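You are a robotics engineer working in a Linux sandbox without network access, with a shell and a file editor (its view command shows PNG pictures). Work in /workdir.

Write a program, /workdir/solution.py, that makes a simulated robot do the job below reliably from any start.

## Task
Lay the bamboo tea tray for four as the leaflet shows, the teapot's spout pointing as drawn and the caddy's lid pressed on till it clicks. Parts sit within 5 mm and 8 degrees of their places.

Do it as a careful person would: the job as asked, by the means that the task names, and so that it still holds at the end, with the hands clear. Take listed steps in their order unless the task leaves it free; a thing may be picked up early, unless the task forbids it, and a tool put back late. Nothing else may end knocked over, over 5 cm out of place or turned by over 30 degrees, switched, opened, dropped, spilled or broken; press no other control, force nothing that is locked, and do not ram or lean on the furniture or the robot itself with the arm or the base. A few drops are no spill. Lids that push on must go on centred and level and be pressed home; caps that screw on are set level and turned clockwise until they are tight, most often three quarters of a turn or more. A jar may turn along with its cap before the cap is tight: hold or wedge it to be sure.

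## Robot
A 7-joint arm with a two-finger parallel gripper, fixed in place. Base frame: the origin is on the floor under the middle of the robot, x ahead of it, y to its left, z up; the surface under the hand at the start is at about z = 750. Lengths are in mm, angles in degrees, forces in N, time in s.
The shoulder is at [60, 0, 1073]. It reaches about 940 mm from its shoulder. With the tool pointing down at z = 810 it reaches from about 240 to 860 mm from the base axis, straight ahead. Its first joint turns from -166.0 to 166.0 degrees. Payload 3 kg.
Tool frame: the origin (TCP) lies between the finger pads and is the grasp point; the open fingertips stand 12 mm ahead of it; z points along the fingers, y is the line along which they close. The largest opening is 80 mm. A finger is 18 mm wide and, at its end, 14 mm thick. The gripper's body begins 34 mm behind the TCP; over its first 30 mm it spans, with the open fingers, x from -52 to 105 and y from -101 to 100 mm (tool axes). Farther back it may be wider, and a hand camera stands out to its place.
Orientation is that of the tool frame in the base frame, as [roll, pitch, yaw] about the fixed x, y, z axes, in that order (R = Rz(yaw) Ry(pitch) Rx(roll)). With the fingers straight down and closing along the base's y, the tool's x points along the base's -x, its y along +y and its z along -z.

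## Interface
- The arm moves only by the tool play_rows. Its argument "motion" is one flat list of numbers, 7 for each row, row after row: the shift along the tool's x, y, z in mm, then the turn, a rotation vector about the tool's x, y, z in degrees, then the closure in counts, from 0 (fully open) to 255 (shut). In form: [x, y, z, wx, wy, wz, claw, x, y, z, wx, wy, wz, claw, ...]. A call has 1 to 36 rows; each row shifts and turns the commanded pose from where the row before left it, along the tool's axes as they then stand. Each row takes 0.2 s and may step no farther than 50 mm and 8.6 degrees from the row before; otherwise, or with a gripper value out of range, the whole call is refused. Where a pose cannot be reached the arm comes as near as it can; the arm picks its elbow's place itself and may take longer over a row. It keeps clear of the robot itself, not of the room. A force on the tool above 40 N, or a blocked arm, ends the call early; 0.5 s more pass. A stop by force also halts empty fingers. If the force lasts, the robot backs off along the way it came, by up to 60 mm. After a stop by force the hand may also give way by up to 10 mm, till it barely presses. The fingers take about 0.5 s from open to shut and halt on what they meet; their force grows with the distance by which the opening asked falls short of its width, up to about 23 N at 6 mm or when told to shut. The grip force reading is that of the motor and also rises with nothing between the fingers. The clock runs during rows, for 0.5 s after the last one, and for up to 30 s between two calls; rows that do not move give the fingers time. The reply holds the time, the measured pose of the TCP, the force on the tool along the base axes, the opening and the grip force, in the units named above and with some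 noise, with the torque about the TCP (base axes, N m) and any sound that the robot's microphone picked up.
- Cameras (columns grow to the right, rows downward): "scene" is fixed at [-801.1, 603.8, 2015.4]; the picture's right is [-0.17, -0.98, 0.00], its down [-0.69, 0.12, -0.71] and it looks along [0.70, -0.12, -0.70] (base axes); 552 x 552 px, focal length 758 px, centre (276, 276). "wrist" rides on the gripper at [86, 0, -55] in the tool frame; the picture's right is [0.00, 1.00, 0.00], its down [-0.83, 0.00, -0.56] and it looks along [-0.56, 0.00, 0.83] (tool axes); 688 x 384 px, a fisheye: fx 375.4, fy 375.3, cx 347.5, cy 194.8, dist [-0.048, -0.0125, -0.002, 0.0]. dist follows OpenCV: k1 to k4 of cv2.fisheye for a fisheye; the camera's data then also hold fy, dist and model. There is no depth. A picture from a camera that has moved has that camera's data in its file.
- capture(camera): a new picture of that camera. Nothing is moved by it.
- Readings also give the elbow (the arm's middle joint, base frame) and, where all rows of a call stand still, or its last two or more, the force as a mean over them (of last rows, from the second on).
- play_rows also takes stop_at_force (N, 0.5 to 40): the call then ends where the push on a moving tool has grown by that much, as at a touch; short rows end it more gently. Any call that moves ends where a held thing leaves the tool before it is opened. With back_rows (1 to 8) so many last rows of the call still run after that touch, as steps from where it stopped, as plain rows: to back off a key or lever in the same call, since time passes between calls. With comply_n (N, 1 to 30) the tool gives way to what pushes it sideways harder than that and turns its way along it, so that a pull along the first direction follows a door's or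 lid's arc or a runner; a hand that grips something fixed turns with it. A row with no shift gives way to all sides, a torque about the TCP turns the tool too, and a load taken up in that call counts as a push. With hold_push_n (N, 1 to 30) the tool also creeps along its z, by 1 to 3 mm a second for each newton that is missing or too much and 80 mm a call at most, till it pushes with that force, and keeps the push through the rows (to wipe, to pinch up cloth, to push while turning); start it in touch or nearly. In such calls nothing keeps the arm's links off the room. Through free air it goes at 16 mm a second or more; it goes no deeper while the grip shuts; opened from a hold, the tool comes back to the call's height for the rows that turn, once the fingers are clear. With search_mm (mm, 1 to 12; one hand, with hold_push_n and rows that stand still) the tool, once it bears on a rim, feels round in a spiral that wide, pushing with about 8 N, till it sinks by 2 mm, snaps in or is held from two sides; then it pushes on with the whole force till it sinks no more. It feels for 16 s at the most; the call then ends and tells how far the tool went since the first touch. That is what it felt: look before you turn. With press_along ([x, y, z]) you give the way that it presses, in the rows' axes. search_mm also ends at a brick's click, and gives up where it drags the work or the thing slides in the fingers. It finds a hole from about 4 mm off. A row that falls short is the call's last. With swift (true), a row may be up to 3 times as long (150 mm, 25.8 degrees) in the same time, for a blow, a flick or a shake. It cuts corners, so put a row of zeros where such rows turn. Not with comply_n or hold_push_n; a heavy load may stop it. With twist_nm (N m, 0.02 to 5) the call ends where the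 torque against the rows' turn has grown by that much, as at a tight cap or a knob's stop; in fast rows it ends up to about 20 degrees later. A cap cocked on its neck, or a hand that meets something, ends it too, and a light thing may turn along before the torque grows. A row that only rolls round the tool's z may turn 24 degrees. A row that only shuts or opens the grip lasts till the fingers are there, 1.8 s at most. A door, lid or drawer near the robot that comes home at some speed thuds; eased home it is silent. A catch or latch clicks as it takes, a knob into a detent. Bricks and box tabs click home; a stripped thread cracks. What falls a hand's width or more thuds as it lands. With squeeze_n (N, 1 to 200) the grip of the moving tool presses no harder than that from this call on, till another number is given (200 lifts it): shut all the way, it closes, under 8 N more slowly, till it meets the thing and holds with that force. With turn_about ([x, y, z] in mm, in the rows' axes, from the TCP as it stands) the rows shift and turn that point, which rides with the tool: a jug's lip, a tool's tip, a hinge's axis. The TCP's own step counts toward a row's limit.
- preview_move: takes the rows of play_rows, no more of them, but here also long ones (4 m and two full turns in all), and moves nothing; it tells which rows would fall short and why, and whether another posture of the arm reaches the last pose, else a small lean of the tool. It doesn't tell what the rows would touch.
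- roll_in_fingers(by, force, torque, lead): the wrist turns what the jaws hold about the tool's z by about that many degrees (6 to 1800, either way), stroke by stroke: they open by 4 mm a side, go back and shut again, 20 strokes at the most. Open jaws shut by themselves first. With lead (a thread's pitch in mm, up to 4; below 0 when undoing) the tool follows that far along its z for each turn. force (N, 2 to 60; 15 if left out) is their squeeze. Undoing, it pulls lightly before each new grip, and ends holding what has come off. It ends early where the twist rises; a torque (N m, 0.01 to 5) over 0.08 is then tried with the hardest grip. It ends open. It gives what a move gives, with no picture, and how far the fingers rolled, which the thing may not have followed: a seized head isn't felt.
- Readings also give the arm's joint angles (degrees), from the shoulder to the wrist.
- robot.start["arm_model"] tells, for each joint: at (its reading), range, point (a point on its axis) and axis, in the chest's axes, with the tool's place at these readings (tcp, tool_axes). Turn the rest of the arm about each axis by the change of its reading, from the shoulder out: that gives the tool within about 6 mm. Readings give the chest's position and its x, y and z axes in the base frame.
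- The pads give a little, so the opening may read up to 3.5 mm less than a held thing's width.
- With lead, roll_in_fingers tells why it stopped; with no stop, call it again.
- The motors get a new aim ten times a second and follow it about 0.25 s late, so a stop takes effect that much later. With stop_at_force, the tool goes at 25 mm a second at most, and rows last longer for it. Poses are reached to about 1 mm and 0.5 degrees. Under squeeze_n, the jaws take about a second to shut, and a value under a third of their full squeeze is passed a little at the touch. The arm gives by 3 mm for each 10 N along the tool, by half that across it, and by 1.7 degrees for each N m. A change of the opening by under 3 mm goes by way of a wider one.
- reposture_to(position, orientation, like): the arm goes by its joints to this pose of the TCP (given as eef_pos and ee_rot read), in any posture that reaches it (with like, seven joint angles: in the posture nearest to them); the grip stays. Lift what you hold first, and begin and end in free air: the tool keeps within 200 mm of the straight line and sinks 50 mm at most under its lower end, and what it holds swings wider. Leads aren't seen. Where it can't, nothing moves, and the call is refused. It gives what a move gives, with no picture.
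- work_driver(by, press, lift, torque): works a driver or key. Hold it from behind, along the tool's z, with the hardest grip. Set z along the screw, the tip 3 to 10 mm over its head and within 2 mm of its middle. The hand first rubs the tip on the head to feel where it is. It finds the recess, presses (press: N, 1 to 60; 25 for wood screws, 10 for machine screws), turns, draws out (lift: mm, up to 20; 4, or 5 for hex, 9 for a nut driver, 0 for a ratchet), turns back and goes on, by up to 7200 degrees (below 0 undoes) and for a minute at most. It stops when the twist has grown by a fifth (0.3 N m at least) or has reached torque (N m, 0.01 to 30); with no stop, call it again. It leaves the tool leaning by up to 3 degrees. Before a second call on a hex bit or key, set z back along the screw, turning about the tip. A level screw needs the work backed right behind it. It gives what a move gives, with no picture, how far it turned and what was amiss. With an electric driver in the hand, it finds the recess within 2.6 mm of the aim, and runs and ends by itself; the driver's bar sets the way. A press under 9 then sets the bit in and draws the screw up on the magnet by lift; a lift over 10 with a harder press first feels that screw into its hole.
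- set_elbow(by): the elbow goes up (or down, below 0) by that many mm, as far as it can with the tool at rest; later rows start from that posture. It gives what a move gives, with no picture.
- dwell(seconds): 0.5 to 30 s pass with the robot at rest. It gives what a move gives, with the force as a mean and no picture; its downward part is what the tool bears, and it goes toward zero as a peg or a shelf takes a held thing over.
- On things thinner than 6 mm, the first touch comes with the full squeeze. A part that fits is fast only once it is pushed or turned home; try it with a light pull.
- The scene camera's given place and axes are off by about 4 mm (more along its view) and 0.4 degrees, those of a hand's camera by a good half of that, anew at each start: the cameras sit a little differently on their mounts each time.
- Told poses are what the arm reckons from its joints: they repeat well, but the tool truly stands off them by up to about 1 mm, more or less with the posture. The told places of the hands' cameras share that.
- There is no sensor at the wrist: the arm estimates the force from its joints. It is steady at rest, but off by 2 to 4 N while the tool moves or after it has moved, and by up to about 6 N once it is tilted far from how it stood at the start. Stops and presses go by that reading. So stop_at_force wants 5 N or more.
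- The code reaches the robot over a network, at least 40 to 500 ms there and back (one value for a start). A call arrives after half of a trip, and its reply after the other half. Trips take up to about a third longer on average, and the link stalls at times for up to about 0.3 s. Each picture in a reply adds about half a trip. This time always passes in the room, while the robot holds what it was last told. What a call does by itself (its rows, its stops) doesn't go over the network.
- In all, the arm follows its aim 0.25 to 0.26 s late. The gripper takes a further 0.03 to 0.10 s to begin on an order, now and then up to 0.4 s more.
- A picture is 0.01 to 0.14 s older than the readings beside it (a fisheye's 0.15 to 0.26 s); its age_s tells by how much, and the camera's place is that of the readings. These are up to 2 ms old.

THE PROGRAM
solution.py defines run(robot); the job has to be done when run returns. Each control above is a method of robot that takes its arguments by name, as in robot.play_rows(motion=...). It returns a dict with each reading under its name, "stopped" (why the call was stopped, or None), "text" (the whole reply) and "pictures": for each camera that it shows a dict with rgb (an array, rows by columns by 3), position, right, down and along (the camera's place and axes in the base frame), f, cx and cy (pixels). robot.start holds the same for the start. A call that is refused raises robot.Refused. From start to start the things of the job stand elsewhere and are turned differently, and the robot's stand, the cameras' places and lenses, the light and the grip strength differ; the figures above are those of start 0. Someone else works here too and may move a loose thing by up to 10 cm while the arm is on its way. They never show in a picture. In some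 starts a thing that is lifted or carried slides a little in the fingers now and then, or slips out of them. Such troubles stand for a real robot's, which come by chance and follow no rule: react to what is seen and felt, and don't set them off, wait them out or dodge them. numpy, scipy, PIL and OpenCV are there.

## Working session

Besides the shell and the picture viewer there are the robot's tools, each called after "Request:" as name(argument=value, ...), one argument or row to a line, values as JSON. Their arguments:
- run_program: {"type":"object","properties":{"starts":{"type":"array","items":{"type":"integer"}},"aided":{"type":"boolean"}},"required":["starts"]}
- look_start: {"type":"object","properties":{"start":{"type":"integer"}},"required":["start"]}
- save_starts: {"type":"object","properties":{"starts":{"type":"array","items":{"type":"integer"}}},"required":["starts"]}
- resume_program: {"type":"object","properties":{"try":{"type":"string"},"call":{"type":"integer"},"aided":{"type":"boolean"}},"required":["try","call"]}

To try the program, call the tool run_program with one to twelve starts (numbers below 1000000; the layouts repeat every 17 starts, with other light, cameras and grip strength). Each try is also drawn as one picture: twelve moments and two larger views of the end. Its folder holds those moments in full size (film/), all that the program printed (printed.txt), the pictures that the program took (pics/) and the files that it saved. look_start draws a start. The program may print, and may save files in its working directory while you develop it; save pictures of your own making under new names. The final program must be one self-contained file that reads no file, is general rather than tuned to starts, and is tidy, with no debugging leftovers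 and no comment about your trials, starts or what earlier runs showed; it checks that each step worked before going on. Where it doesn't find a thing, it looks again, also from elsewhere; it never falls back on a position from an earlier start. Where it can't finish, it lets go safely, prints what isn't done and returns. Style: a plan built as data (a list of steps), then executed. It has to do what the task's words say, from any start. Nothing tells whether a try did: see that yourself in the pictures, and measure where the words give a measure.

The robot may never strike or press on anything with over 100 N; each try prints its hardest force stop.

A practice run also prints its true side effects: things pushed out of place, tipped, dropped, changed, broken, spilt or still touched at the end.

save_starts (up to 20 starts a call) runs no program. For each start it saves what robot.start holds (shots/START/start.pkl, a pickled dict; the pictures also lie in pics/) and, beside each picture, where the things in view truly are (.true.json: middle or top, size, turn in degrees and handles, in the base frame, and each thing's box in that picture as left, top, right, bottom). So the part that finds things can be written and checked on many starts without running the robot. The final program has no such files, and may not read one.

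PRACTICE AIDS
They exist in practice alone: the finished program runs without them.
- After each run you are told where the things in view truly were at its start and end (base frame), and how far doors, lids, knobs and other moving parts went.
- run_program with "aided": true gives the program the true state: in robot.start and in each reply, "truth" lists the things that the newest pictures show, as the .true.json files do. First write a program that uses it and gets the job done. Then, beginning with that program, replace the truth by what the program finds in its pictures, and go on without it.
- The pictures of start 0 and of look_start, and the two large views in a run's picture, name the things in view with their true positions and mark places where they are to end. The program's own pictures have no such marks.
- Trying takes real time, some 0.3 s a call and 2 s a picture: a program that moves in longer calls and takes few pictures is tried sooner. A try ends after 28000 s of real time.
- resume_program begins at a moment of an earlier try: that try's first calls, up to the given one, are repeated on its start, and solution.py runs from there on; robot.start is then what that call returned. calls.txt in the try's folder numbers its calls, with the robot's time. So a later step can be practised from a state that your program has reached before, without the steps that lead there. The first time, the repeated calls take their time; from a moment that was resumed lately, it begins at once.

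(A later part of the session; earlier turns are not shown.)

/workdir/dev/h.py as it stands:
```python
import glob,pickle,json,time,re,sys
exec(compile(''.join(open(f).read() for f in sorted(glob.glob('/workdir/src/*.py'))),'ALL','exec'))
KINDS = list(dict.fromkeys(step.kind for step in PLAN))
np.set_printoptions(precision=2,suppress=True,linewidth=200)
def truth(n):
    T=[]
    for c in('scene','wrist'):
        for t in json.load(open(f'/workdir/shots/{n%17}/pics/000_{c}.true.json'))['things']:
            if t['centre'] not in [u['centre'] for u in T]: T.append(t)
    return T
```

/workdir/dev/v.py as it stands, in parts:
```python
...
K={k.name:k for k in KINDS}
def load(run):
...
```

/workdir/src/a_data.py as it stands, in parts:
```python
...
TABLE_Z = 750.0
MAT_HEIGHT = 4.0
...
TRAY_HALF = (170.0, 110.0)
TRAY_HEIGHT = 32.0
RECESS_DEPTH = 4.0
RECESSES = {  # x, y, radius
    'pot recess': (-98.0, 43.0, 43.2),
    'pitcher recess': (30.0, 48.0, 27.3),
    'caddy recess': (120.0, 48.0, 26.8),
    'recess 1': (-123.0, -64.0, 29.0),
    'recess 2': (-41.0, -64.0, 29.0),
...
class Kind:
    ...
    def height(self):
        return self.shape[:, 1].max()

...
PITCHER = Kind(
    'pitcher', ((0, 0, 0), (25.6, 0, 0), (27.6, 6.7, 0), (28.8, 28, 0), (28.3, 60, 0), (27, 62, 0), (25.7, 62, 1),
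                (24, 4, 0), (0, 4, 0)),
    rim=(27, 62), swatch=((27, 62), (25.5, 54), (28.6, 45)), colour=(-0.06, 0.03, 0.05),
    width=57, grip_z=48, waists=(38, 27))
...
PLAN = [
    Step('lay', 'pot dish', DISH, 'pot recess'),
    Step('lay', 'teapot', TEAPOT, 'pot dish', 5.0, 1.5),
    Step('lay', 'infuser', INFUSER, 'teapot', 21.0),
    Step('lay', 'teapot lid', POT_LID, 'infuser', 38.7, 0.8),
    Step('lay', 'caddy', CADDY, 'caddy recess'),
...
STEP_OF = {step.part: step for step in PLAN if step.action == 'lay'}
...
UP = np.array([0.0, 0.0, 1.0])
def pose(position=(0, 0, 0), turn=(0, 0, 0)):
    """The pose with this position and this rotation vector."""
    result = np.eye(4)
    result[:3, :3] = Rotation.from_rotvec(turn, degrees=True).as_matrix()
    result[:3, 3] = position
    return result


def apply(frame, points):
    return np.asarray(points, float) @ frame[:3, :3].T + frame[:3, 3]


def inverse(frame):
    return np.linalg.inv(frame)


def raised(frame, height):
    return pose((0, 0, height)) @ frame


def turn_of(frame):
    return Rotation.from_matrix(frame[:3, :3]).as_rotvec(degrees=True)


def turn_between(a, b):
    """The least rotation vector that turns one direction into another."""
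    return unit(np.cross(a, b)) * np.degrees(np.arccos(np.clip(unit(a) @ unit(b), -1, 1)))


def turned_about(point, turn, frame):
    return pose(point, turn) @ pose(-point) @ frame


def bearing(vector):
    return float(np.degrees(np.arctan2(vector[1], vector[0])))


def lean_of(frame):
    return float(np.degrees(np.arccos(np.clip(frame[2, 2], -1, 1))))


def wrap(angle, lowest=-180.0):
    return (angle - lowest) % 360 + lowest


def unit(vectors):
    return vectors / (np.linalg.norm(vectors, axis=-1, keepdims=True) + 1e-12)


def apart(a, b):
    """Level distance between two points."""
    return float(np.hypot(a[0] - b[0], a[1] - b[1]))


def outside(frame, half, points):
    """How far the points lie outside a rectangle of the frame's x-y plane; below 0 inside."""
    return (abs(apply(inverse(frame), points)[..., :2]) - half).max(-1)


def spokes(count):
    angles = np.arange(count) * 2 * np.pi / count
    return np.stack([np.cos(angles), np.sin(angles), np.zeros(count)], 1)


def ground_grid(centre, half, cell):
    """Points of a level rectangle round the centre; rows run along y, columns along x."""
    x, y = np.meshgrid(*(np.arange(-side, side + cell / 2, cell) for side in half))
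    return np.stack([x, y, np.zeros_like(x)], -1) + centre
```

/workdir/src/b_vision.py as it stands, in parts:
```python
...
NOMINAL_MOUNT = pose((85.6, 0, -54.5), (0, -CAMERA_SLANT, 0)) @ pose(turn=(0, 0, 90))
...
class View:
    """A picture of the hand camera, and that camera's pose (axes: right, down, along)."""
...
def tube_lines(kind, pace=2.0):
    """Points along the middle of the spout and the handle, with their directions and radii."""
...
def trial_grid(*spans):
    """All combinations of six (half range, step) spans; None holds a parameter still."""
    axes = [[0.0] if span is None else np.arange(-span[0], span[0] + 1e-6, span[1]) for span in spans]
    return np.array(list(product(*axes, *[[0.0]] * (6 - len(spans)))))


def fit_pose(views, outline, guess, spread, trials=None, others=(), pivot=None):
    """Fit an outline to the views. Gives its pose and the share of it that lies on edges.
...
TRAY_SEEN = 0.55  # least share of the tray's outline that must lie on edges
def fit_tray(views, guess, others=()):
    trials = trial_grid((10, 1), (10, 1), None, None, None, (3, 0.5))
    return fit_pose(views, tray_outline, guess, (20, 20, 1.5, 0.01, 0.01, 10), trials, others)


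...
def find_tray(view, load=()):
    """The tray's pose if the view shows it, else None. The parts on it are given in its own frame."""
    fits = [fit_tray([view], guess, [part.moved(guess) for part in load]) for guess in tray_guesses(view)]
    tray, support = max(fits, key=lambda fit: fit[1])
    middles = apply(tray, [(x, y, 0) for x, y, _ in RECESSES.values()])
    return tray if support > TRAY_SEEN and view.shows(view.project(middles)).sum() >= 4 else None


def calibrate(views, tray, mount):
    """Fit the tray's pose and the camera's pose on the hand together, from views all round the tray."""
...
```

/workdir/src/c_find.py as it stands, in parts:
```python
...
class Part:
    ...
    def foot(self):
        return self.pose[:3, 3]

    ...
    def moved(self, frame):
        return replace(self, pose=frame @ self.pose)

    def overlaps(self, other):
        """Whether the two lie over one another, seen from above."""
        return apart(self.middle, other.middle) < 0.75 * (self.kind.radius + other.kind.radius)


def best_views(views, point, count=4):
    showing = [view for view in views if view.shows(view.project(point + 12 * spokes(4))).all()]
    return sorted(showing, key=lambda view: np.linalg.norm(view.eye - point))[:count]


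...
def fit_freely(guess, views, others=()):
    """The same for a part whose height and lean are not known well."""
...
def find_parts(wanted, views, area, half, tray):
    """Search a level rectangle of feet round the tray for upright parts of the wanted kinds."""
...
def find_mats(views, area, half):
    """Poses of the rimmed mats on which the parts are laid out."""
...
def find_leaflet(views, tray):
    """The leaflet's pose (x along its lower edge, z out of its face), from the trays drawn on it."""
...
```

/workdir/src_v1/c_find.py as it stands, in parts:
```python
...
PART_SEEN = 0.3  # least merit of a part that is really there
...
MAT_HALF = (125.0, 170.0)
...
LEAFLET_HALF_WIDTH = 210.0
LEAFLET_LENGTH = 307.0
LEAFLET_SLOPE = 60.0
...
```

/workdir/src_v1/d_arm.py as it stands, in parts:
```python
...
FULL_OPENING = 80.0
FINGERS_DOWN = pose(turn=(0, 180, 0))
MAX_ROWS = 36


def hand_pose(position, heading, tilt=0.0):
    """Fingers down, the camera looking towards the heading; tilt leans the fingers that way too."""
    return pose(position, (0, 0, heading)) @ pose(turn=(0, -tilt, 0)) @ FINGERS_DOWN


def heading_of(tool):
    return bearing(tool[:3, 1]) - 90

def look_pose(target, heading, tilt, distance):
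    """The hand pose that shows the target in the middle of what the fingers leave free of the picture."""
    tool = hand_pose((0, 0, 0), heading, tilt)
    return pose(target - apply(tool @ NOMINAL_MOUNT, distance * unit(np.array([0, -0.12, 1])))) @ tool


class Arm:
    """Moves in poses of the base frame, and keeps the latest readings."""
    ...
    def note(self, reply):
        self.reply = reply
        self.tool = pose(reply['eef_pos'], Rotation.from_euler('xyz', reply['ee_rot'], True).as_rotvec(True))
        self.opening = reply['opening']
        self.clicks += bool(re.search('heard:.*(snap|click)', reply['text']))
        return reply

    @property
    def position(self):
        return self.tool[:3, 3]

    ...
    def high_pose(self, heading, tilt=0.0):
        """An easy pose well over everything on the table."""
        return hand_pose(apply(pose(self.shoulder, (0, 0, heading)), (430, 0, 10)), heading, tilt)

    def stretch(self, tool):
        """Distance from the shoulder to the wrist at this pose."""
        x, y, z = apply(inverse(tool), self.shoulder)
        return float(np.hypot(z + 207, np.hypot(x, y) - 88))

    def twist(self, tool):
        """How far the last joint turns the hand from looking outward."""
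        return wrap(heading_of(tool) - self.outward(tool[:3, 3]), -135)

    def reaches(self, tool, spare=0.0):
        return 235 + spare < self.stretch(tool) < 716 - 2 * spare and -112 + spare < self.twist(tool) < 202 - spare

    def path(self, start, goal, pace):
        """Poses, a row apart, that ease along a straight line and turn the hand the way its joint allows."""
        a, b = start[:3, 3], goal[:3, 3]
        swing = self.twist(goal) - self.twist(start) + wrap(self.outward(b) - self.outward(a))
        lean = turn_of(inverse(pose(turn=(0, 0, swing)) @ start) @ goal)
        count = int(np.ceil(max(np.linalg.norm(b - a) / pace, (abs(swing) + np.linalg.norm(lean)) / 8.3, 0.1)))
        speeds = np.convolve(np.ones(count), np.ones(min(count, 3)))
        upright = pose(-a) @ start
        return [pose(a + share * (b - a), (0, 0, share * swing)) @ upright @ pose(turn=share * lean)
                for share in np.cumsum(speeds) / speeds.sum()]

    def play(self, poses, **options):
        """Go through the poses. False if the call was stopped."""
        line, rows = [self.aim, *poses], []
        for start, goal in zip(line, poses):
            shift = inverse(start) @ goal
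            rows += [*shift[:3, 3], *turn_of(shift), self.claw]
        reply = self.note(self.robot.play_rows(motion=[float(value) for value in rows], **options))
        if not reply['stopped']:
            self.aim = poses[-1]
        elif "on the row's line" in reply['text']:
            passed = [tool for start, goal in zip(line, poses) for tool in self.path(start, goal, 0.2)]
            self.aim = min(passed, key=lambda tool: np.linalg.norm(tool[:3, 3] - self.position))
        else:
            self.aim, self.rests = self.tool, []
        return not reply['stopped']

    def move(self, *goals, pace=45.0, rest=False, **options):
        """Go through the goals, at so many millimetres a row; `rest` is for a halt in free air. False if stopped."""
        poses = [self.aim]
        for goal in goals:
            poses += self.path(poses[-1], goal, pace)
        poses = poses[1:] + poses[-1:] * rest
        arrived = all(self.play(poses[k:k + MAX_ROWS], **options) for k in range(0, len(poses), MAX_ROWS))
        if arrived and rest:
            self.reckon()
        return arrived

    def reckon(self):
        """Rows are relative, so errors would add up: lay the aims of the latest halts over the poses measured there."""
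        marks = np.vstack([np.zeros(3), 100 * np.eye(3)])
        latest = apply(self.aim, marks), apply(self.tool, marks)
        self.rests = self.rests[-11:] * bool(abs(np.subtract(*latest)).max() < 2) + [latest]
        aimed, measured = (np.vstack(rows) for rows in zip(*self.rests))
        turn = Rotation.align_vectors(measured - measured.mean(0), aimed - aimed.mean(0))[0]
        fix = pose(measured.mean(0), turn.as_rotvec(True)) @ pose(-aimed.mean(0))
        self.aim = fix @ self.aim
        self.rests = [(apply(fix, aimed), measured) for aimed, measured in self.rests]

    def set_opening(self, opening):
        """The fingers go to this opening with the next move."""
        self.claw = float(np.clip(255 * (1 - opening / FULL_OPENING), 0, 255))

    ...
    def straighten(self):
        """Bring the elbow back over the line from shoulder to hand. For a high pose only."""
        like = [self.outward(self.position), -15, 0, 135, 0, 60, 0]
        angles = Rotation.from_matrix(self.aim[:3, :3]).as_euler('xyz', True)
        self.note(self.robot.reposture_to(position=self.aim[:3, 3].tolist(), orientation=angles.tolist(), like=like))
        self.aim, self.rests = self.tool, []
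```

```bash
cd /workdir && python3 - <<'E'
D='src/d_arm.py'
s=open(D).read()
a=s.index("    def path(self");b=s.index("    def play(self")
s=s[:a]+'''    def turning(self, start, goal):
        """The degrees by which the hand turns, the way its joint allows, and its orientation at any share of them."""
        a, b = start[:3, 3], goal[:3, 3]
        swing = self.twist(goal) - self.twist(start) + wrap(self.outward(b) - self.outward(a))
        lean = turn_of(inverse(pose(turn=(0, 0, swing)) @ start) @ goal)
        return (abs(swing) + np.linalg.norm(lean),
                lambda share: pose(turn=(0, 0, share * swing)) @ pose(-a) @ start @ pose(turn=share * lean))

    def path(self, start, goal, pace):
        """Poses, a row apart, along a straight line."""
        a, b = start[:3, 3], goal[:3, 3]
        degrees, orientation = self.turning(start, goal)
        return [pose(a + share * (b - a)) @ orientation(share)
                for share in eased(max(np.linalg.norm(b - a) / pace, degrees / TURN_PACE))]

'''+s[b:]
a=s.index("    def move(self");b=s.index("    def reckon(self")
s=s[:a]+'''    def follow(self, poses, rest=False, **options):
        """Go through any number of poses, a row apart; `rest` is for a halt in free air. False if stopped."""
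        poses = poses + poses[-1:] * rest
        arrived = all(self.play(poses[k:k + MAX_ROWS], **options) for k in range(0, len(poses), MAX_ROWS))
        if arrived and rest:
            self.reckon()
        return arrived

    def move(self, goal, pace=45.0, **options):
        """Go straight to the goal, at so many millimetres a row. False if stopped."""
        return self.follow(self.path(self.aim, goal, pace), **options)

'''+s[b:]
s=s.replace("MAX_ROWS = 36\n",'''MAX_ROWS = 36
TURN_PACE = 8.3  # degrees a row


def eased(rows):
    """Shares of a way that takes so many rows at full speed, with a soft start and end."""
    count = int(np.ceil(max(rows, 1)))
    speeds = np.convolve(np.ones(count), np.ones(min(count, 3)))
    return np.cumsum(speeds) / speeds.sum()
''')
s=s.replace('''        self.opening = reply['opening']
        self.clicks += bool(re.search('heard:.*(snap|click)', reply['text']))
        return reply
''','''        self.opening = reply['opening']
        return self.listen(reply)

    def listen(self, reply):
        self.clicks += bool(re.search('heard:.*(snap|click)', reply['text']))
        return reply
''')
open(D,'w').write(s)
E
cat > src/e_room.py <<'E'


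# ---------------------------------------------------------------- keeping clear

PAD_CENTRE = 6.0  # ahead of the TCP
FINGER_TIP = 12.0
PALM = -31.0
FRONT_EDGE = -200.0  # the tray's y up to which the table surely reaches


def hand_points(opening):
    """Points on those sides of the fingers and of the rest of the hand that could meet something."""
    gap = opening / 2
    fingers = [(x, side * (gap + y), z) for side in (-1, 1) for x in (-9, 0, 9)
               for y, z in ((0, 12), (7, 12), (14, 12), (15, -6), (21, -14), (27, -22))]
    body = [(x, y, z) for y in np.linspace(-101, 101, 21)
            for x, z in ((-22, -35), (0, -35), (22, -35), (-31, -62), (31, -62), (-32, -100), (32, -100))]
    body += product((-52, -38), (-30, -15, 0, 15, 30), (-38, -70))
    body += product((70, 84, 98, 110), (-18, 0, 18), (-40, -80))
    body += [58 * spoke + UP * z for spoke in spokes(12) for z in (-115, -170, -230, -290)]
    return np.array(fingers, float), np.array(body, float)


def gap_to_block(aside, above):
    """Distance from an upright block, given the distances from its side and its top; below 0 inside."""
    return np.hypot(np.maximum(aside, 0), np.maximum(above, 0)) + np.minimum(np.maximum(aside, above), 0)


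def pillars(part):
    """(middle, radius, height of the top) of upright cylinders that together cover a part."""
    if lean_of(part.pose) > 3:
        return [(part.middle, np.linalg.norm((part.skin - part.middle)[:, :2], axis=1).max(), part.skin[:, 2].max())]
    line, _, radii = tube_lines(part.kind, 8.0)
    return ([(part.middle, r, part.foot[2] + z) for r, z in part.kind.tiers]
            + [(at, r, at[2] + r) for at, r in zip(apply(part.pose, line), radii)])


@dataclass
class Room:
    """What is known of the things on the table."""
    tray: np.ndarray
    leaflet: np.ndarray
    mats: list
    loose: list
    laid: dict = field(default_factory=dict)

    def parts(self, but=None):
        return [part for part in (*self.loose, *self.laid.values()) if part is not but]

    def missing(self):
        """The kinds of the parts whose whereabouts are not known, one entry for each part."""
        wanted = Counter(step.kind for step in STEP_OF.values())
        return list((wanted - Counter(part.kind for part in self.parts())).elements())

    def move_tray(self, tray):
        for part in self.laid.values():
            part.pose = tray @ inverse(self.tray) @ part.pose
        self.tray = tray

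    def floor_at(self, points):
        """Height of the tray's top, a mat or the table, whichever lies under the points."""
        on_mat = np.any([outside(mat, MAT_HALF, points) < 0 for mat in self.mats], 0)
        return np.where(outside(self.tray, TRAY_HALF, points) < 0, self.tray[2, 3], TABLE_Z + MAT_HEIGHT * on_mat)

    def blocks(self, points, but=None, tray=True):
        """For the mats' rims, the tray and the parts near the points: how far aside these lie, and the top's height."""
        for mat in self.mats:
            yield abs(outside(mat, MAT_HALF, points) + 4) - 5, mat[2, 3]
        if tray:
            yield outside(self.tray, TRAY_HALF, points), self.tray[2, 3]
        for part in self.parts(but):
            if np.linalg.norm(points[..., :2] - part.middle[:2], axis=-1).min() < 130:
                for middle, radius, top in pillars(part):
                    yield np.linalg.norm(points[..., :2] - middle[:2], axis=-1) - radius, top

    def relief(self, points, margin=0.0):
        """The height of the highest thing within the margin of each point, the leaflet apart."""
        return np.max([self.floor_at(points)] + [top * (aside < margin) for aside, top in self.blocks(points)], 0)

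    def skyline(self, points, margin=0.0):
        """The same with the leaflet."""
        x, _, z = np.moveaxis(apply(inverse(self.leaflet), points * (1, 1, 0) + UP * TABLE_Z), -1, 0)
        slope = np.radians(LEAFLET_SLOPE)
        sheet = np.clip((margin + 4 - z) / np.cos(slope), 0, LEAFLET_LENGTH * np.sin(slope))
        return np.maximum(self.relief(points, margin), TABLE_Z + sheet * (abs(x) < LEAFLET_HALF_WIDTH + margin + 4))

    def clearance(self, points, but=None, tray=True):
        """The least distance of the points from the leaflet and the blocks. Heights are known best, and count double."""
        x, y, z = apply(inverse(self.leaflet), points).T
        gaps = [gap_to_block(aside, 2 * (points[:, 2] - top)) for aside, top in self.blocks(points, but, tray)]
        return float(np.min(gaps + [gap_to_block(np.maximum(abs(x) - LEAFLET_HALF_WIDTH, y - LEAFLET_LENGTH), z) - 4]))

    def hand_clearance(self, tool, width, opening, part=None):
        """The clearance of a hand whose fingers go between the width of a part and this opening."""
        fingers, body = (apply(tool, points) for points in hand_points(opening))
        fingers = np.vstack([fingers, apply(tool, hand_points(width)[0])])
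        on_tray = outside(self.tray, TRAY_HALF, tool[:3, 3]) < 0
        return min(self.clearance(fingers, part, tray=not on_tray), self.clearance(body, part),
                   2 * (body[:, 2] - self.floor_at(body)).min())

    def place_of(self, step):
        """The pose that the step's part is to have; the tray's x is that of the teapot with its spout to the left."""
        if step.onto in RECESSES:
            x, y, _ = RECESSES[step.onto]
            return self.tray @ pose((x, y, -RECESS_DEPTH))
        base, lowest = self.laid[step.onto], step
        while lowest.onto not in RECESSES:
            lowest = STEP_OF[lowest.onto]
        inward = (self.place_of(lowest)[:3, 3] - base.foot) * (1, 1, 0)
        inward = unit(inward) * min(np.linalg.norm(inward), step.slack)
        return pose(base.foot + inward + UP * step.rise, (0, 0, bearing(self.tray[:3, 0])))

    def sits(self, part, step, within):
        """Whether the part is within so many millimetres, and half as many degrees again, of the step's place."""
        off = inverse(self.place_of(step)) @ part.pose
        turn = abs(bearing(off[:3, 0])) if part.kind.tubes else 0
        return max(np.hypot(*off[:2, 3]), abs(off[2, 3]), max(turn, lean_of(off)) / 1.5) < within

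    def resting_places(self, kind, centre, half):
        """Batches of points in a rectangle that could lie under a part's middle, level with its lowest point."""
        for corner in ground_grid(0, half, 60).reshape(-1, 3):
            flat = ground_grid(centre * (1, 1, 0) + self.tray[:3, :3] @ corner, (34, 34), 2).reshape(-1, 3)
            heights = np.arange(TABLE_Z, TABLE_Z + 140, 3)[:, None]
            possible = (heights > self.floor_at(flat) - 5) & (heights < self.relief(flat, kind.radius / 2) + 3)
            points = flat + heights[..., None] * UP
            yield from (points[k:k + 10][possible[k:k + 10]] for k in range(0, len(heights), 10)
                        if possible[k:k + 10].any())


# ---------------------------------------------------------------- choosing a way

WAY_MARGIN = 16.0
WAY_HEADROOM = 12.0


def hand_and_load(opening, held):
    return np.vstack(hand_points(FULL_OPENING) if held is None else (*hand_points(opening), held.skin))


def smoothest_track(arm, room, kind, start, goal):
    """Corners of a track that keeps a carried part over even ground, and off other parts as far as may be."""
    cell = 10.0
    grid = ground_grid((start + goal) / 2, abs(goal - start)[:2] / 2 + 100, cell)
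    x, y, _ = np.moveaxis(ground_grid(0, (60, 60), cell), -1, 0)
    ground, round_it = room.skyline(grid), np.hypot(x, y) < kind.radius + 14
    uneven = maximum_filter(ground, footprint=round_it) + maximum_filter(-ground, footprint=round_it)
    reach = np.linalg.norm((grid - arm.shoulder)[..., :2], axis=-1)
    astray = np.maximum(abs(reach - 490) - 190, FRONT_EDGE + kind.radius - apply(inverse(room.tray), grid)[..., 1])
    risk = 1 + (uneven / 12) ** 2 + np.maximum(astray, 0) / 5

    nodes = np.vstack([start, goal, grid[::3, ::3].reshape(-1, 3)])[:, :2]
    lengths = np.linalg.norm(nodes[:, None] - nodes, axis=-1)
    a, b = np.nonzero(lengths < 240)
    samples = nodes[a] + np.linspace(0, 1, 24)[:, None, None] * (nodes[b] - nodes[a])
    columns, rows = np.moveaxis(np.rint((samples - grid[0, 0, :2]) / cell).astype(int), -1, 0)
    costs = np.zeros_like(lengths)
    costs[a, b] = lengths[a, b] * risk[rows, columns].mean(0) + 25
    onward, track = dijkstra(costs, indices=1, return_predecessors=True)[1], [0]
    while track[-1] != 1:
        track.append(onward[track[-1]])
    return nodes[track]


def way_along(arm, room, held, goal, corners, haste, pace):
    """Poses, a row apart, that bring the hand to the goal along a track, as low as it keeps clear of everything.

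    The hand has turned when 1 / haste of the track is behind it. An empty hand stays over the tallest part.
    """
    points, centre = hand_and_load(arm.opening, held), np.zeros(3) if held is None else held.middle
    degrees, orientation = arm.turning(arm.aim, goal)
    lengths = np.cumsum([0, *np.linalg.norm(np.diff(corners, axis=0), axis=1) + 1e-6])

    def tool_at(share, height=0.0):
        x, y = (np.interp(share * lengths[-1], lengths, column) for column in corners.T)
        tool = pose((x, y, 0)) @ orientation(min(haste * share, 1)) @ pose(-centre)
        return raised(tool, height - tool[2, 3])

    shares = np.linspace(0, 1, haste * int(max(lengths[-1] / 8 / haste, degrees / 5) + 1) + 1)
    swept = np.array([apply(tool_at(share), points) for share in shares])
    ground = room.skyline(swept, WAY_MARGIN)
    if held is None:
        ground = np.maximum(ground, room.floor_at(swept) + PITCHER.height)
    needed = (ground - swept[..., 2]).max(1) + WAY_HEADROOM * (2 if held is not None and held.kind.grip_r else 1)
    direct = arm.aim[2, 3] + shares * (goal[2, 3] - arm.aim[2, 3])
    needed = np.maximum(needed, direct * ((shares % 1 == 0) | (held is None)))
    steps = np.arange(len(shares))
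    heights = (needed - 7 * abs(steps[:, None] - steps)).max(1)

    rows = np.maximum(np.hypot(np.diff(shares) * lengths[-1], np.diff(heights)) / pace,
                      np.diff(np.minimum(haste * shares, 1)) * degrees / TURN_PACE)
    rows = np.cumsum([0, *rows + 1e-6])
    level = [tool_at(np.interp(row, rows, shares), np.interp(row, rows, heights)) for row in rows[-1] * eased(rows[-1])]
    return arm.path(arm.aim, tool_at(0, heights[0]), pace) + level + arm.path(level[-1], goal, pace)


def choose_way(arm, room, held, goal):
    """The way to the goal: straight for an empty hand, low and over even ground for a part, as china is carried."""
    if held is None:
        return way_along(arm, room, held, goal, np.array([arm.aim[:2, 3], goal[:2, 3]]), 1, 45)
    ends = np.array([apply(tool, held.middle) for tool in (arm.aim, goal)])
    track = smoothest_track(arm, room, held.kind, *ends)
    ways = [way_along(arm, room, held, goal, track, haste, 26) for haste in (1, 2, 4)]
    ways.sort(key=lambda way: np.mean([tool[2, 3] for tool in way]))
    ways.append(way_along(arm, room, held, goal, ends[:, :2], 1, 26))
    return next((way for way in ways if all(map(arm.reaches, way))), ways[-1])


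# ---------------------------------------------------------------- choosing a grip


@dataclass
class Grip:
    hand: np.ndarray  # the tool's pose in the part's frame
    width: float

    @property
    def spread(self):
        """The opening with which the fingers come to the part."""
        return min(self.width + 12, FULL_OPENING)

    @property
    def slack(self):
        """The opening with which they leave it."""
        return min(self.width + 8, FULL_OPENING)


def upright_grips(part):
    """(cost, hand pose) of the ways to hold a part that stands on its foot."""
    kind = part.kind
    for turn, tilt, side in product(np.arange(0, 360, 7.5), (10, *range(0, -50, -5)), (1, -1) if kind.grip_r else (1,)):
        dip = PAD_CENTRE * np.cos(np.radians(tilt)) + 9 * np.sin(np.radians(abs(tilt)))
        pads = apply(hand_pose((0, 0, 0), turn), (0, side * kind.grip_r, FINGER_TIP - kind.grip_z - dip))
        tool = part.pose @ hand_pose(pads, turn, tilt) @ pose(turn=(side * kind.grip_roll, 0, 0))
        yield abs(tilt) / 2.5 + 30 * abs(tool[2, 1]), tool @ pose(-UP * PAD_CENTRE)


def fallen_grips(part, width):
    """The same for one that has fallen over; what costs most is the lean with which it would have to be let go."""
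    axis = part.pose[:3, 2]
    for turn, tilt, waist in product(range(0, 360, 15), range(-65, 50, 5), part.kind.waists):
        pads = apply(part.pose, UP * waist)
        tool = hand_pose(pads, bearing(axis) + turn, tilt) @ pose(-UP * PAD_CENTRE)
        askew = turn_between(tool[:3, 1], tool[:3, 1] - (tool[:3, 1] @ axis) * axis)
        if np.linalg.norm(askew) < 10:
            tool = turned_about(pads, askew, tool)
            lean = lean_of(stance(part.moved(inverse(tool)), width))
            yield lean / 1.5 + abs(tilt) / 20 + np.linalg.norm(askew) / 3, tool


def stance(held, width):
    """The most upright pose, resting on z = 0, in which the hand can set a part down without meeting the floor."""
    fingers, body = (apply(inverse(held.pose), points) for points in hand_points(width + 8))
    leans = np.array(sorted(np.arange(-180, 180, 2.5), key=abs))[:, None] * inverse(held.pose)[:3, 1]
    ups = Rotation.from_rotvec(leans, degrees=True).as_matrix()[:, 2]
    skin, fingers, body = ((points @ ups.T).min(0) for points in (held.kind.skin, fingers, body))
    best = np.argmax((fingers > skin + 1) & (body > skin + 3)) if held.kind.waists else 0
    return pose(-UP * skin[best], leans[best])


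def choose_release(arm, room, held, grip, place, spare=0.0, yaws=None):
    """(merit, hand pose) of the best way to set a part down on a place, held as it is. The pose may be None."""
    options = []
    for yaw in yaws or ([0] if held.kind.tubes else range(0, 360, 10)):
        tool = turned_about(apply(place, UP * held.kind.height / 2), UP * yaw, place) @ inverse(held.pose)
        if arm.reaches(tool, spare):
            gap = room.hand_clearance(tool, grip.width, grip.slack)
            options.append((min(gap, 4) * 3 + min(gap, 14) - abs(arm.twist(tool)) / 40, tool))
    return max(options, key=lambda option: option[0], default=(-np.inf, None))


def choose_parking(arm, room, held, grip):
    """The hand pose, or None, that sets the held part down on a free spot of the table, as upright as may be."""
    spots = apply(room.tray, ground_grid(np.array([0, FRONT_EDGE + 160, 0]), (400, 120), 20).reshape(-1, 3))
    free = np.min([aside for aside, _ in room.blocks(spots)], 0) - held.kind.radius
    merits = np.minimum(free, 20) + np.minimum(free, 60) / 4 - np.linalg.norm(spots - arm.position, axis=1) / 40
    standing, options = stance(held, grip.width), []
    standing = pose(-apply(standing, UP * held.kind.height / 2) * (1, 1, 0)) @ standing
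    for _ in range(12):
        spot = spots[merits.argmax()]
        place = pose((*spot[:2], room.floor_at(spot))) @ standing
        merit, tool = choose_release(arm, room, held, grip, place, 12, range(0, 360, 20))
        options.append((merit + merits.max() - 20 * (not arm.reaches(hand_pose(spot, arm.outward(spot)), 15)), tool))
        merits[np.linalg.norm(spots - spot, axis=1) < 50] = -np.inf
    return max(options, key=lambda option: option[0])[1]


def choose_grip(arm, room, part, place, shunned):
    """The reachable grip that keeps best clear of other things and lets the part be set on the place, if one is given.

    Hand poses like the shunned ones come last. None if there is no grip.
    """
    kind = part.kind
    width = 2 * kind.radius + 1 if part.fallen else kind.width
    options = []
    for cost, tool in fallen_grips(part, width) if part.fallen else upright_grips(part):
        tips = apply(tool, hand_points(width + 6)[0])[:, 2].min() - room.floor_at(part.middle)
        off_spout = np.degrees(np.arcsin(min(abs(tool[:3, 1] @ part.pose[:3, 0]), 1))) if kind.tubes else 0
        cost += off_spout / 10 + abs(arm.twist(tool)) / 60 + max(arm.stretch(tool) - 700, 0) / 2
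        cost += 15 * sum(apart(tool[:3, 3], other[:3, 3]) < 15 and abs(tool[:3, 1] @ other[:3, 1]) > 0.9
                         and tool[:3, 2] @ other[:3, 2] > 0.95 for other in shunned)
        for lift in {0} if kind.grip_r else {max(least - tips, 0) for least in (2, 9)}:
            lifted = raised(tool, lift)
            if off_spout <= 45 and arm.reaches(lifted, 1) and apply(inverse(lifted), part.skin)[:, 2].min() > PALM:
                options.append((cost + lift, lifted))
    best = (-np.inf, None)
    for cost, tool in sorted(options, key=lambda option: option[0]):
        if 27 - cost < best[0]:
            break
        grip = Grip(inverse(part.pose) @ tool, width)
        gap = room.hand_clearance(tool, width, grip.spread, part)
        merit = min(gap, 0) * 10 + min(gap, 3) * 5 + min(gap, 12) - cost
        if merit > best[0] and gap > -6 and (
                place is None or choose_release(arm, room, part.moved(inverse(tool)), grip, place, 5)[0] > 0):
            best = (merit, grip)
    return best[1]
E
cat > src/f_job.py <<'E'


# ---------------------------------------------------------------- the job

CALIBRATION_LOOKS = ((0, -15, 340), (-85, 0, 220), (0, 8, 210), (85, 0, 220))  # turn, tilt, distance
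SURVEY_SPOTS = ((-300, 110), (-470, -30), (-290, -140), (0, -170), (290, -130), (470, -20), (330, 150))
SURVEY_HALF = (660, 340)
LOOK_HEIGHT = 120.0
SEATED = 2.2  # a part that lands higher than this over its place stands on an edge
SEATING_ROUNDS = (np.zeros((1, 3)), np.vstack([np.zeros(3), 0.9 * spokes(3), -1.6 * spokes(5), np.zeros(3)]))
DISH_DIP = 4.5  # degrees by which the dish goes in far edge first, so that the outer finger clears the tray
WITHIN = 2.6  # of its place, for a part to count as laid
LAID_SEEN = 0.2  # least support of a part that is where it is expected
STRAY_SEEN = 0.36  # least merit, from close by, of a part that is where it was not expected
ATTEMPTS = 4
ROUNDS = 3


class Setback(Exception):
    """Something did not go as it should."""


class Stuck(Setback):
    """A setback that trying again at once would not mend."""


class Job:
    def __init__(self, robot):
        self.robot = robot
        self.arm = Arm(robot)
        self.mount = NOMINAL_MOUNT
        self.room = None
        self.held = None  # a Part, with its pose in the tool frame
        self.grip = None
        self.failed_grips = []  # hand poses
        self.clicks_before = {}  # for each kind, the clicks that had been heard when it was last taken

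    # ---- moving

    def follow(self, poses, **options):
        if not self.arm.follow(poses, **options):
            raise Setback(f"the arm was stopped on its way ({self.arm.reply['stopped']})")

    def go(self, goal, pace=45.0, **options):
        self.follow(self.arm.path(self.arm.aim, goal, pace), **options)

    def travel(self, goal):
        self.follow(choose_way(self.arm, self.room, self.held, goal), rest=True)

    def holding(self):
        return self.held is not None and self.arm.opening > self.grip.width / 3

    def lower(self, goal, pace, force):
        """Go down slowly, to the goal or till something is met. Gives the height that is left."""
        self.arm.move(goal, pace, stop_at_force=force)
        if self.held is not None and not self.holding():
            raise Setback(f'the {self.held.kind.name} slipped out')
        return self.arm.position[2] - goal[2, 3]

    def cleared(self, tool, margin):
        """The pose, raised as far as the open hand needs to keep this margin."""
        points = apply(tool, hand_and_load(FULL_OPENING, None))
        return raised(tool, max((self.room.skyline(points, margin) + margin - points[:, 2]).max(), 0))

    def withdraw(self):
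        self.travel(self.cleared(self.arm.high_pose(self.arm.outward(self.arm.position)), WAY_MARGIN))

    # ---- looking

    def look(self):
        picture = self.arm.listen(self.robot.capture(camera='wrist'))['pictures']['wrist']
        return View(picture, self.arm.tool, self.arm.opening, self.mount)

    def look_from(self, tool):
        self.arm.set_opening(FULL_OPENING)
        self.travel(self.cleared(tool, WAY_MARGIN))
        return self.look()

    def overview_pose(self, target, distance=330.0):
        """A reachable pose that looks at the target as nearly from above as may be."""
        outward = unit((target - self.arm.shoulder) * (1, 1, 0))
        target = target + outward * max(330 - apart(target, self.arm.shoulder), 0)
        for shortfall, tilt in product(range(0, 400, 50), range(-20, 25, 5)):
            tool = look_pose(target - shortfall * outward, bearing(outward), tilt, distance)
            if self.arm.stretch(tool) < 670:
                break
        return tool

    def close_views(self, target):
        """Pictures of the target from close by and from three sides."""
        arm, views = self.arm, []
        for side in (-1, 0, 1):
            tools = [look_pose(target, arm.outward(target) + side * turn, tilt, 190)
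                     for turn, tilt in product((85, 55, 30), (0, -20, 20, -40, 35))]
            tools = [tool for tool in (self.cleared(tool, WAY_MARGIN) for tool in tools) if arm.reaches(tool, 8)]
            views += [self.look_from(tool) for tool in tools[:1]]
        return views

    def locate_tray(self, load=()):
        arm = self.arm
        tray, first = find_tray(self.look(), load), arm.outward(arm.position)
        for swing in (0, -35, -70, -35, 35, 70, 105):
            if tray is None:
                self.go(arm.high_pose(np.clip(first + swing, -120, 120), -12), rest=True)
                tray = find_tray(self.look(), load)
        if tray is None:
            raise Setback('the tray was not found')
        return tray

    def survey(self):
        """Find the tray, calibrate the camera on it, then find everything round it."""
        arm = self.arm
        tray, views = self.locate_tray(), []
        middle = apply(tray, (0, -25, 0))
        for turn, tilt, distance in CALIBRATION_LOOKS:
            self.go(look_pose(middle, arm.outward(middle) + turn, tilt, distance), rest=True)
            views.append(self.look())
        self.go(self.overview_pose(middle))
        tray, mount, support = calibrate(views, fit_tray(views[:1], tray)[0], NOMINAL_MOUNT)
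        if support < TRAY_SEEN:
            raise Setback('the pictures of the tray do not agree')
        self.mount = mount
        for x, y in SURVEY_SPOTS:
            self.go(self.overview_pose(apply(tray, (x, y, -20))), rest=True)
            views.append(self.look())
        area = tray @ pose((0, 20, MAT_HEIGHT / 2 - TRAY_HEIGHT))
        self.room = Room(tray, find_leaflet(views, tray), find_mats(views, area, SURVEY_HALF),
                         find_parts([step.kind for step in STEP_OF.values()], views, area, SURVEY_HALF, tray))
        for part in self.room.loose:
            part.pose = raised(part.pose, self.room.floor_at(part.foot) - part.foot[2])

    def refit(self, part, views, span):
        """Measure a loose part anew. False if it is no longer there."""
        found = fit_part(part, views, self.room.parts(part), span)
        if found.merit > PART_SEEN:
            part.pose = found.pose
        return found.merit > PART_SEEN

    def follow_tray(self, view):
        """Bring the tray's pose up to date. False if it is nowhere near where it was."""
        others = self.room.parts() + ([self.held.moved(view.tool)] if self.held else [])
        tray, support = fit_tray([view], self.room.tray, others)
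        if support > TRAY_SEEN:
            self.room.move_tray(tray)
        return support > TRAY_SEEN

    # ---- searching

    def examine(self, guess):
        """The part that close views show about where the guess is, or None."""
        room, kind = self.room, guess.kind
        views = self.close_views(guess.middle)
        rests = (*guess.middle[:2], guess.skin[:, 2].min()) + trial_grid((14, 2), (14, 2), (12, 2))[:, :3]
        rests = rests[rests[:, 2] > room.floor_at(rests) - RECESS_DEPTH - 2]
        fits = find_stray(kind, views, [rests] * bool(len(rests)), room.parts()) + [fit_freely(guess, views, room.parts())]
        part = max(fits, key=lambda part: part.merit)
        if lean_of(part.pose) < 3:
            part.pose = turned_about(part.middle, turn_between(part.pose[:3, 2], UP), part.pose)
        sink = room.floor_at(part.middle) - part.skin[:, 2].min()
        part.pose = raised(part.pose, sink * (abs(sink) < 2))
        return part if part.merit > STRAY_SEEN else None

    def take_stock(self, spots, centre, half):
        """Look at the spots, and bring up to date what is known of the loose parts in a rectangle round the centre."""
        room = self.room
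        views = [self.look_from(self.overview_pose(spot)) for spot in spots]
        for part in list(room.loose):
            if outside(pose(centre, turn_of(room.tray)), half, part.foot) < 0 and best_views(views, part.middle):
                if not self.refit(part, views, 5):
                    room.loose.remove(part)
        for kind in room.missing():
            places = [Part(kind, room.place_of(step)) for step in STEP_OF.values() if step.kind is kind and self.due(step)]
            guesses = find_stray(kind, views, room.resting_places(kind, centre, half), room.parts())
            guesses += [fit_freely(part, views, room.parts()) for part in places]
            for _ in range(3):
                guess = max(guesses, key=lambda part: part.merit, default=None)
                if guess is None or guess.merit < PART_SEEN:
                    break
                part = self.examine(guess)
                room.loose += [part] if part else []
                guesses = [] if part else [other for other in guesses if not other.overlaps(guess)]

    def search_round(self, point):
        centre = np.array([*point[:2], TABLE_Z + 20])
        spots = apply(pose(centre, UP * self.arm.outward(centre)), ((30, -90, 0), (-70, 0, 0), (30, 90, 0)))
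        self.take_stock(spots, centre, (150, 150))

    def search_everywhere(self):
        tray = self.room.tray
        spots = [apply(tray, (x, y, -20)) for x, y in (*SURVEY_SPOTS, (90, 40), (-90, 40))]
        self.take_stock(spots, tray[:3, 3], SURVEY_HALF)

    # ---- taking a part

    def take(self, part, place=None):
        """Pick the part up, in a way that lets it be set on the place."""
        arm, room, kind = self.arm, self.room, part.kind
        if arm.contorted:
            self.withdraw()
            arm.straighten()
        grip = choose_grip(arm, room, part, place, self.failed_grips)
        if grip is None:
            raise Stuck(f'the {kind.name} cannot be got at')
        far = self.look_from(part.pose @ grip.hand @ pose(-UP * LOOK_HEIGHT))
        if not self.refit(part, [far], 6):
            raise Setback(f'the {kind.name} is not where it was')
        over = part.skin[:, 2].max() - apply(part.pose @ grip.hand, hand_points(grip.spread)[0])[:, 2].min()
        self.go(self.cleared(raised(part.pose @ grip.hand, over + 22), 4), 25, rest=True)
        near = self.look()
        if not (self.refit(part, [near], 2) and self.refit(part, [far, near], 1)):
            raise Setback(f'the {kind.name} has just been moved')
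        goal = part.pose @ grip.hand
        self.failed_grips.append(goal)
        arm.fingers(grip.spread)
        self.go(raised(goal, over + 5), 10, rest=True)
        if self.lower(goal, 3, 8) > 2.5:
            raise Setback(f'the fingers met something at the {kind.name}')
        arm.fingers(0)
        if not grip.width - 7 < arm.opening < grip.width + 1.2:
            raise Setback(f'the fingers shut on {arm.opening:.0f} mm, not on the {kind.name} alone')
        self.failed_grips.pop()
        self.held, self.grip = part.moved(inverse(arm.tool)), grip
        self.held.pose[1, 3] = inverse(grip.hand)[1, 3]
        self.clicks_before[kind] = arm.clicks
        room.loose.remove(part)
        self.go(raised(arm.aim, 45 if kind.grip_r else 12), 5)
        if kind.grip_r:
            self.see_held(self.look())

    def see_held(self, view):
        """Measure how the part lies in the fingers, where it may have slid, swung or rolled."""
        held, kind = self.held, self.held.kind
        if not self.holding():
            raise Setback(f'the {kind.name} slipped out')
        pads = view.tool @ pose(UP * (FINGER_TIP if kind.grip_r else PAD_CENTRE))

        def fit(swing, slide, roll):
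            spread = (slide / 3, 0.5, slide / 3, 0.5 + roll / 4, slide / 2, 2 if roll or kind.tubes else 0.3)
            trials = trial_grid((slide, slide / 8), (1, 1), (slide, slide / 8), (roll, 1.5), (4, 2))
            guess = turned_about(pads[:3, 3], swing * pads[:3, 1], view.tool @ held.pose)
            found, support = fit_pose([view], partial(part_outline, kind), guess, spread, trials, pivot=pads)
            return support - slide / 80 - roll / 250, found

        sag = 15 if kind.grip_r else 0
        fits = [fit(0, 2, sag), fit(0, 2, 15)] + [fit(swing, 9, sag) for swing in range(-24, 25, 8)]
        held.merit, found = max(fits, key=lambda fit: fit[0])
        if held.merit > PART_SEEN:
            held.pose = inverse(view.tool) @ found

    # ---- setting it down

    def release_pose(self, place):
        """The hand pose, near its present heading, that stands the held part on the place."""
        held, kind = self.held.pose, self.held.kind
        if not kind.tubes:
            place = pose(place[:3, 3], (0, 0, bearing((self.arm.aim @ held)[:3, 0])))
        goal = place @ inverse(held)
        if kind.grip_r:
            away = unit((place[:3, 3] - goal[:3, 3]) * (1, 1, 0))
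            goal = turned_about(place[:3, 3] + away * kind.profile[1][0], DISH_DIP * np.cross(UP, away), goal)
        return goal

    def hover_pose(self, goal, height):
        """The pose over the goal with the held part's lowest point at this height."""
        return raised(goal, height - self.held.moved(goal).skin[:, 2].min())

    def seat(self, place, brim, tries):
        """Lower the held part past the brim on to its place, at each of the tries till it sinks home.

        Gives the height over its place at which it stands.
        """
        goal, proud = self.release_pose(place), None
        beyond = 0.5 if self.held.kind.grip_r else 6
        self.go(self.hover_pose(goal, brim + 5), 5, rest=True)
        if brim > place[2, 3] + 15:
            self.lower(raised(goal, 8), 2, 8)
        for aside in tries:
            aimed = pose(aside) @ goal
            if proud is not None:
                self.go(raised(aimed, proud + 2.5), 2)
            proud = self.lower(raised(aimed, -beyond), 1, 6) - beyond
            if proud < SEATED:
                break
        return proud

    def let_go(self):
        """Open the fingers without leaning on anything, and draw them up clear of the part."""
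        arm, part = self.arm, self.held.moved(self.arm.tool)
        tips = apply(arm.tool, hand_points(self.grip.slack)[0])[:, 2].min()
        arm.move(raised(arm.aim, max(arm.position[2] - arm.aim[2, 3], 0) + max(1 + self.room.floor_at(part.middle) - tips, 0)))
        arm.fingers(self.grip.slack)
        self.held = None
        way = part.skin[:, 2].max() - tips + 8
        self.go(arm.aim @ pose(-UP * way) if part.kind.grip_r else raised(arm.aim, way), 6)
        self.go(raised(arm.aim, 20))
        return part

    def set_down(self, step):
        arm, room = self.arm, self.room
        depth = RECESS_DEPTH if step.onto in RECESSES else room.laid[step.onto].kind.height - step.rise
        for tries in SEATING_ROUNDS:
            place = room.place_of(step)
            goal = choose_release(arm, room, self.held, self.grip, place)[1]
            if goal is None:
                raise Setback(f'the {step.kind.name} cannot be brought to its place as it is held')
            self.travel(self.hover_pose(goal, place[2, 3] + depth + 20))
            view = self.look()
            self.see_held(view)
            if not self.follow_tray(view):
                raise Setback('the tray is not where it was')
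            place = room.place_of(step)
            proud = self.seat(place, place[2, 3] + depth, tries)
            if proud < SEATED:
                break
        if not -4.5 < proud < 5.5:
            raise Setback(f'the {step.kind.name} came to rest {proud:.0f} mm over its place')
        self.let_go()

    def park(self):
        """Set the held part down on a free spot of the table, as upright as may be, and see how it stands."""
        for first in (True, False):
            goal = choose_parking(self.arm, self.room, self.held, self.grip)
            if goal is None:
                raise Setback(f'there is no room to set the {self.held.kind.name} down')
            self.travel(raised(goal, 20 if first else 12))
            if first:
                self.see_held(self.look())
        self.lower(raised(goal, -6), 1.5, 6)
        part = self.examine(self.let_go())
        self.room.loose += [part] if part else []

    # ---- the steps

    def done(self, step):
        clicked = self.arm.clicks > self.clicks_before.get(step.kind, 0)
        return step.part in self.room.laid and (step.action == 'lay' or clicked)

    def due(self, step):
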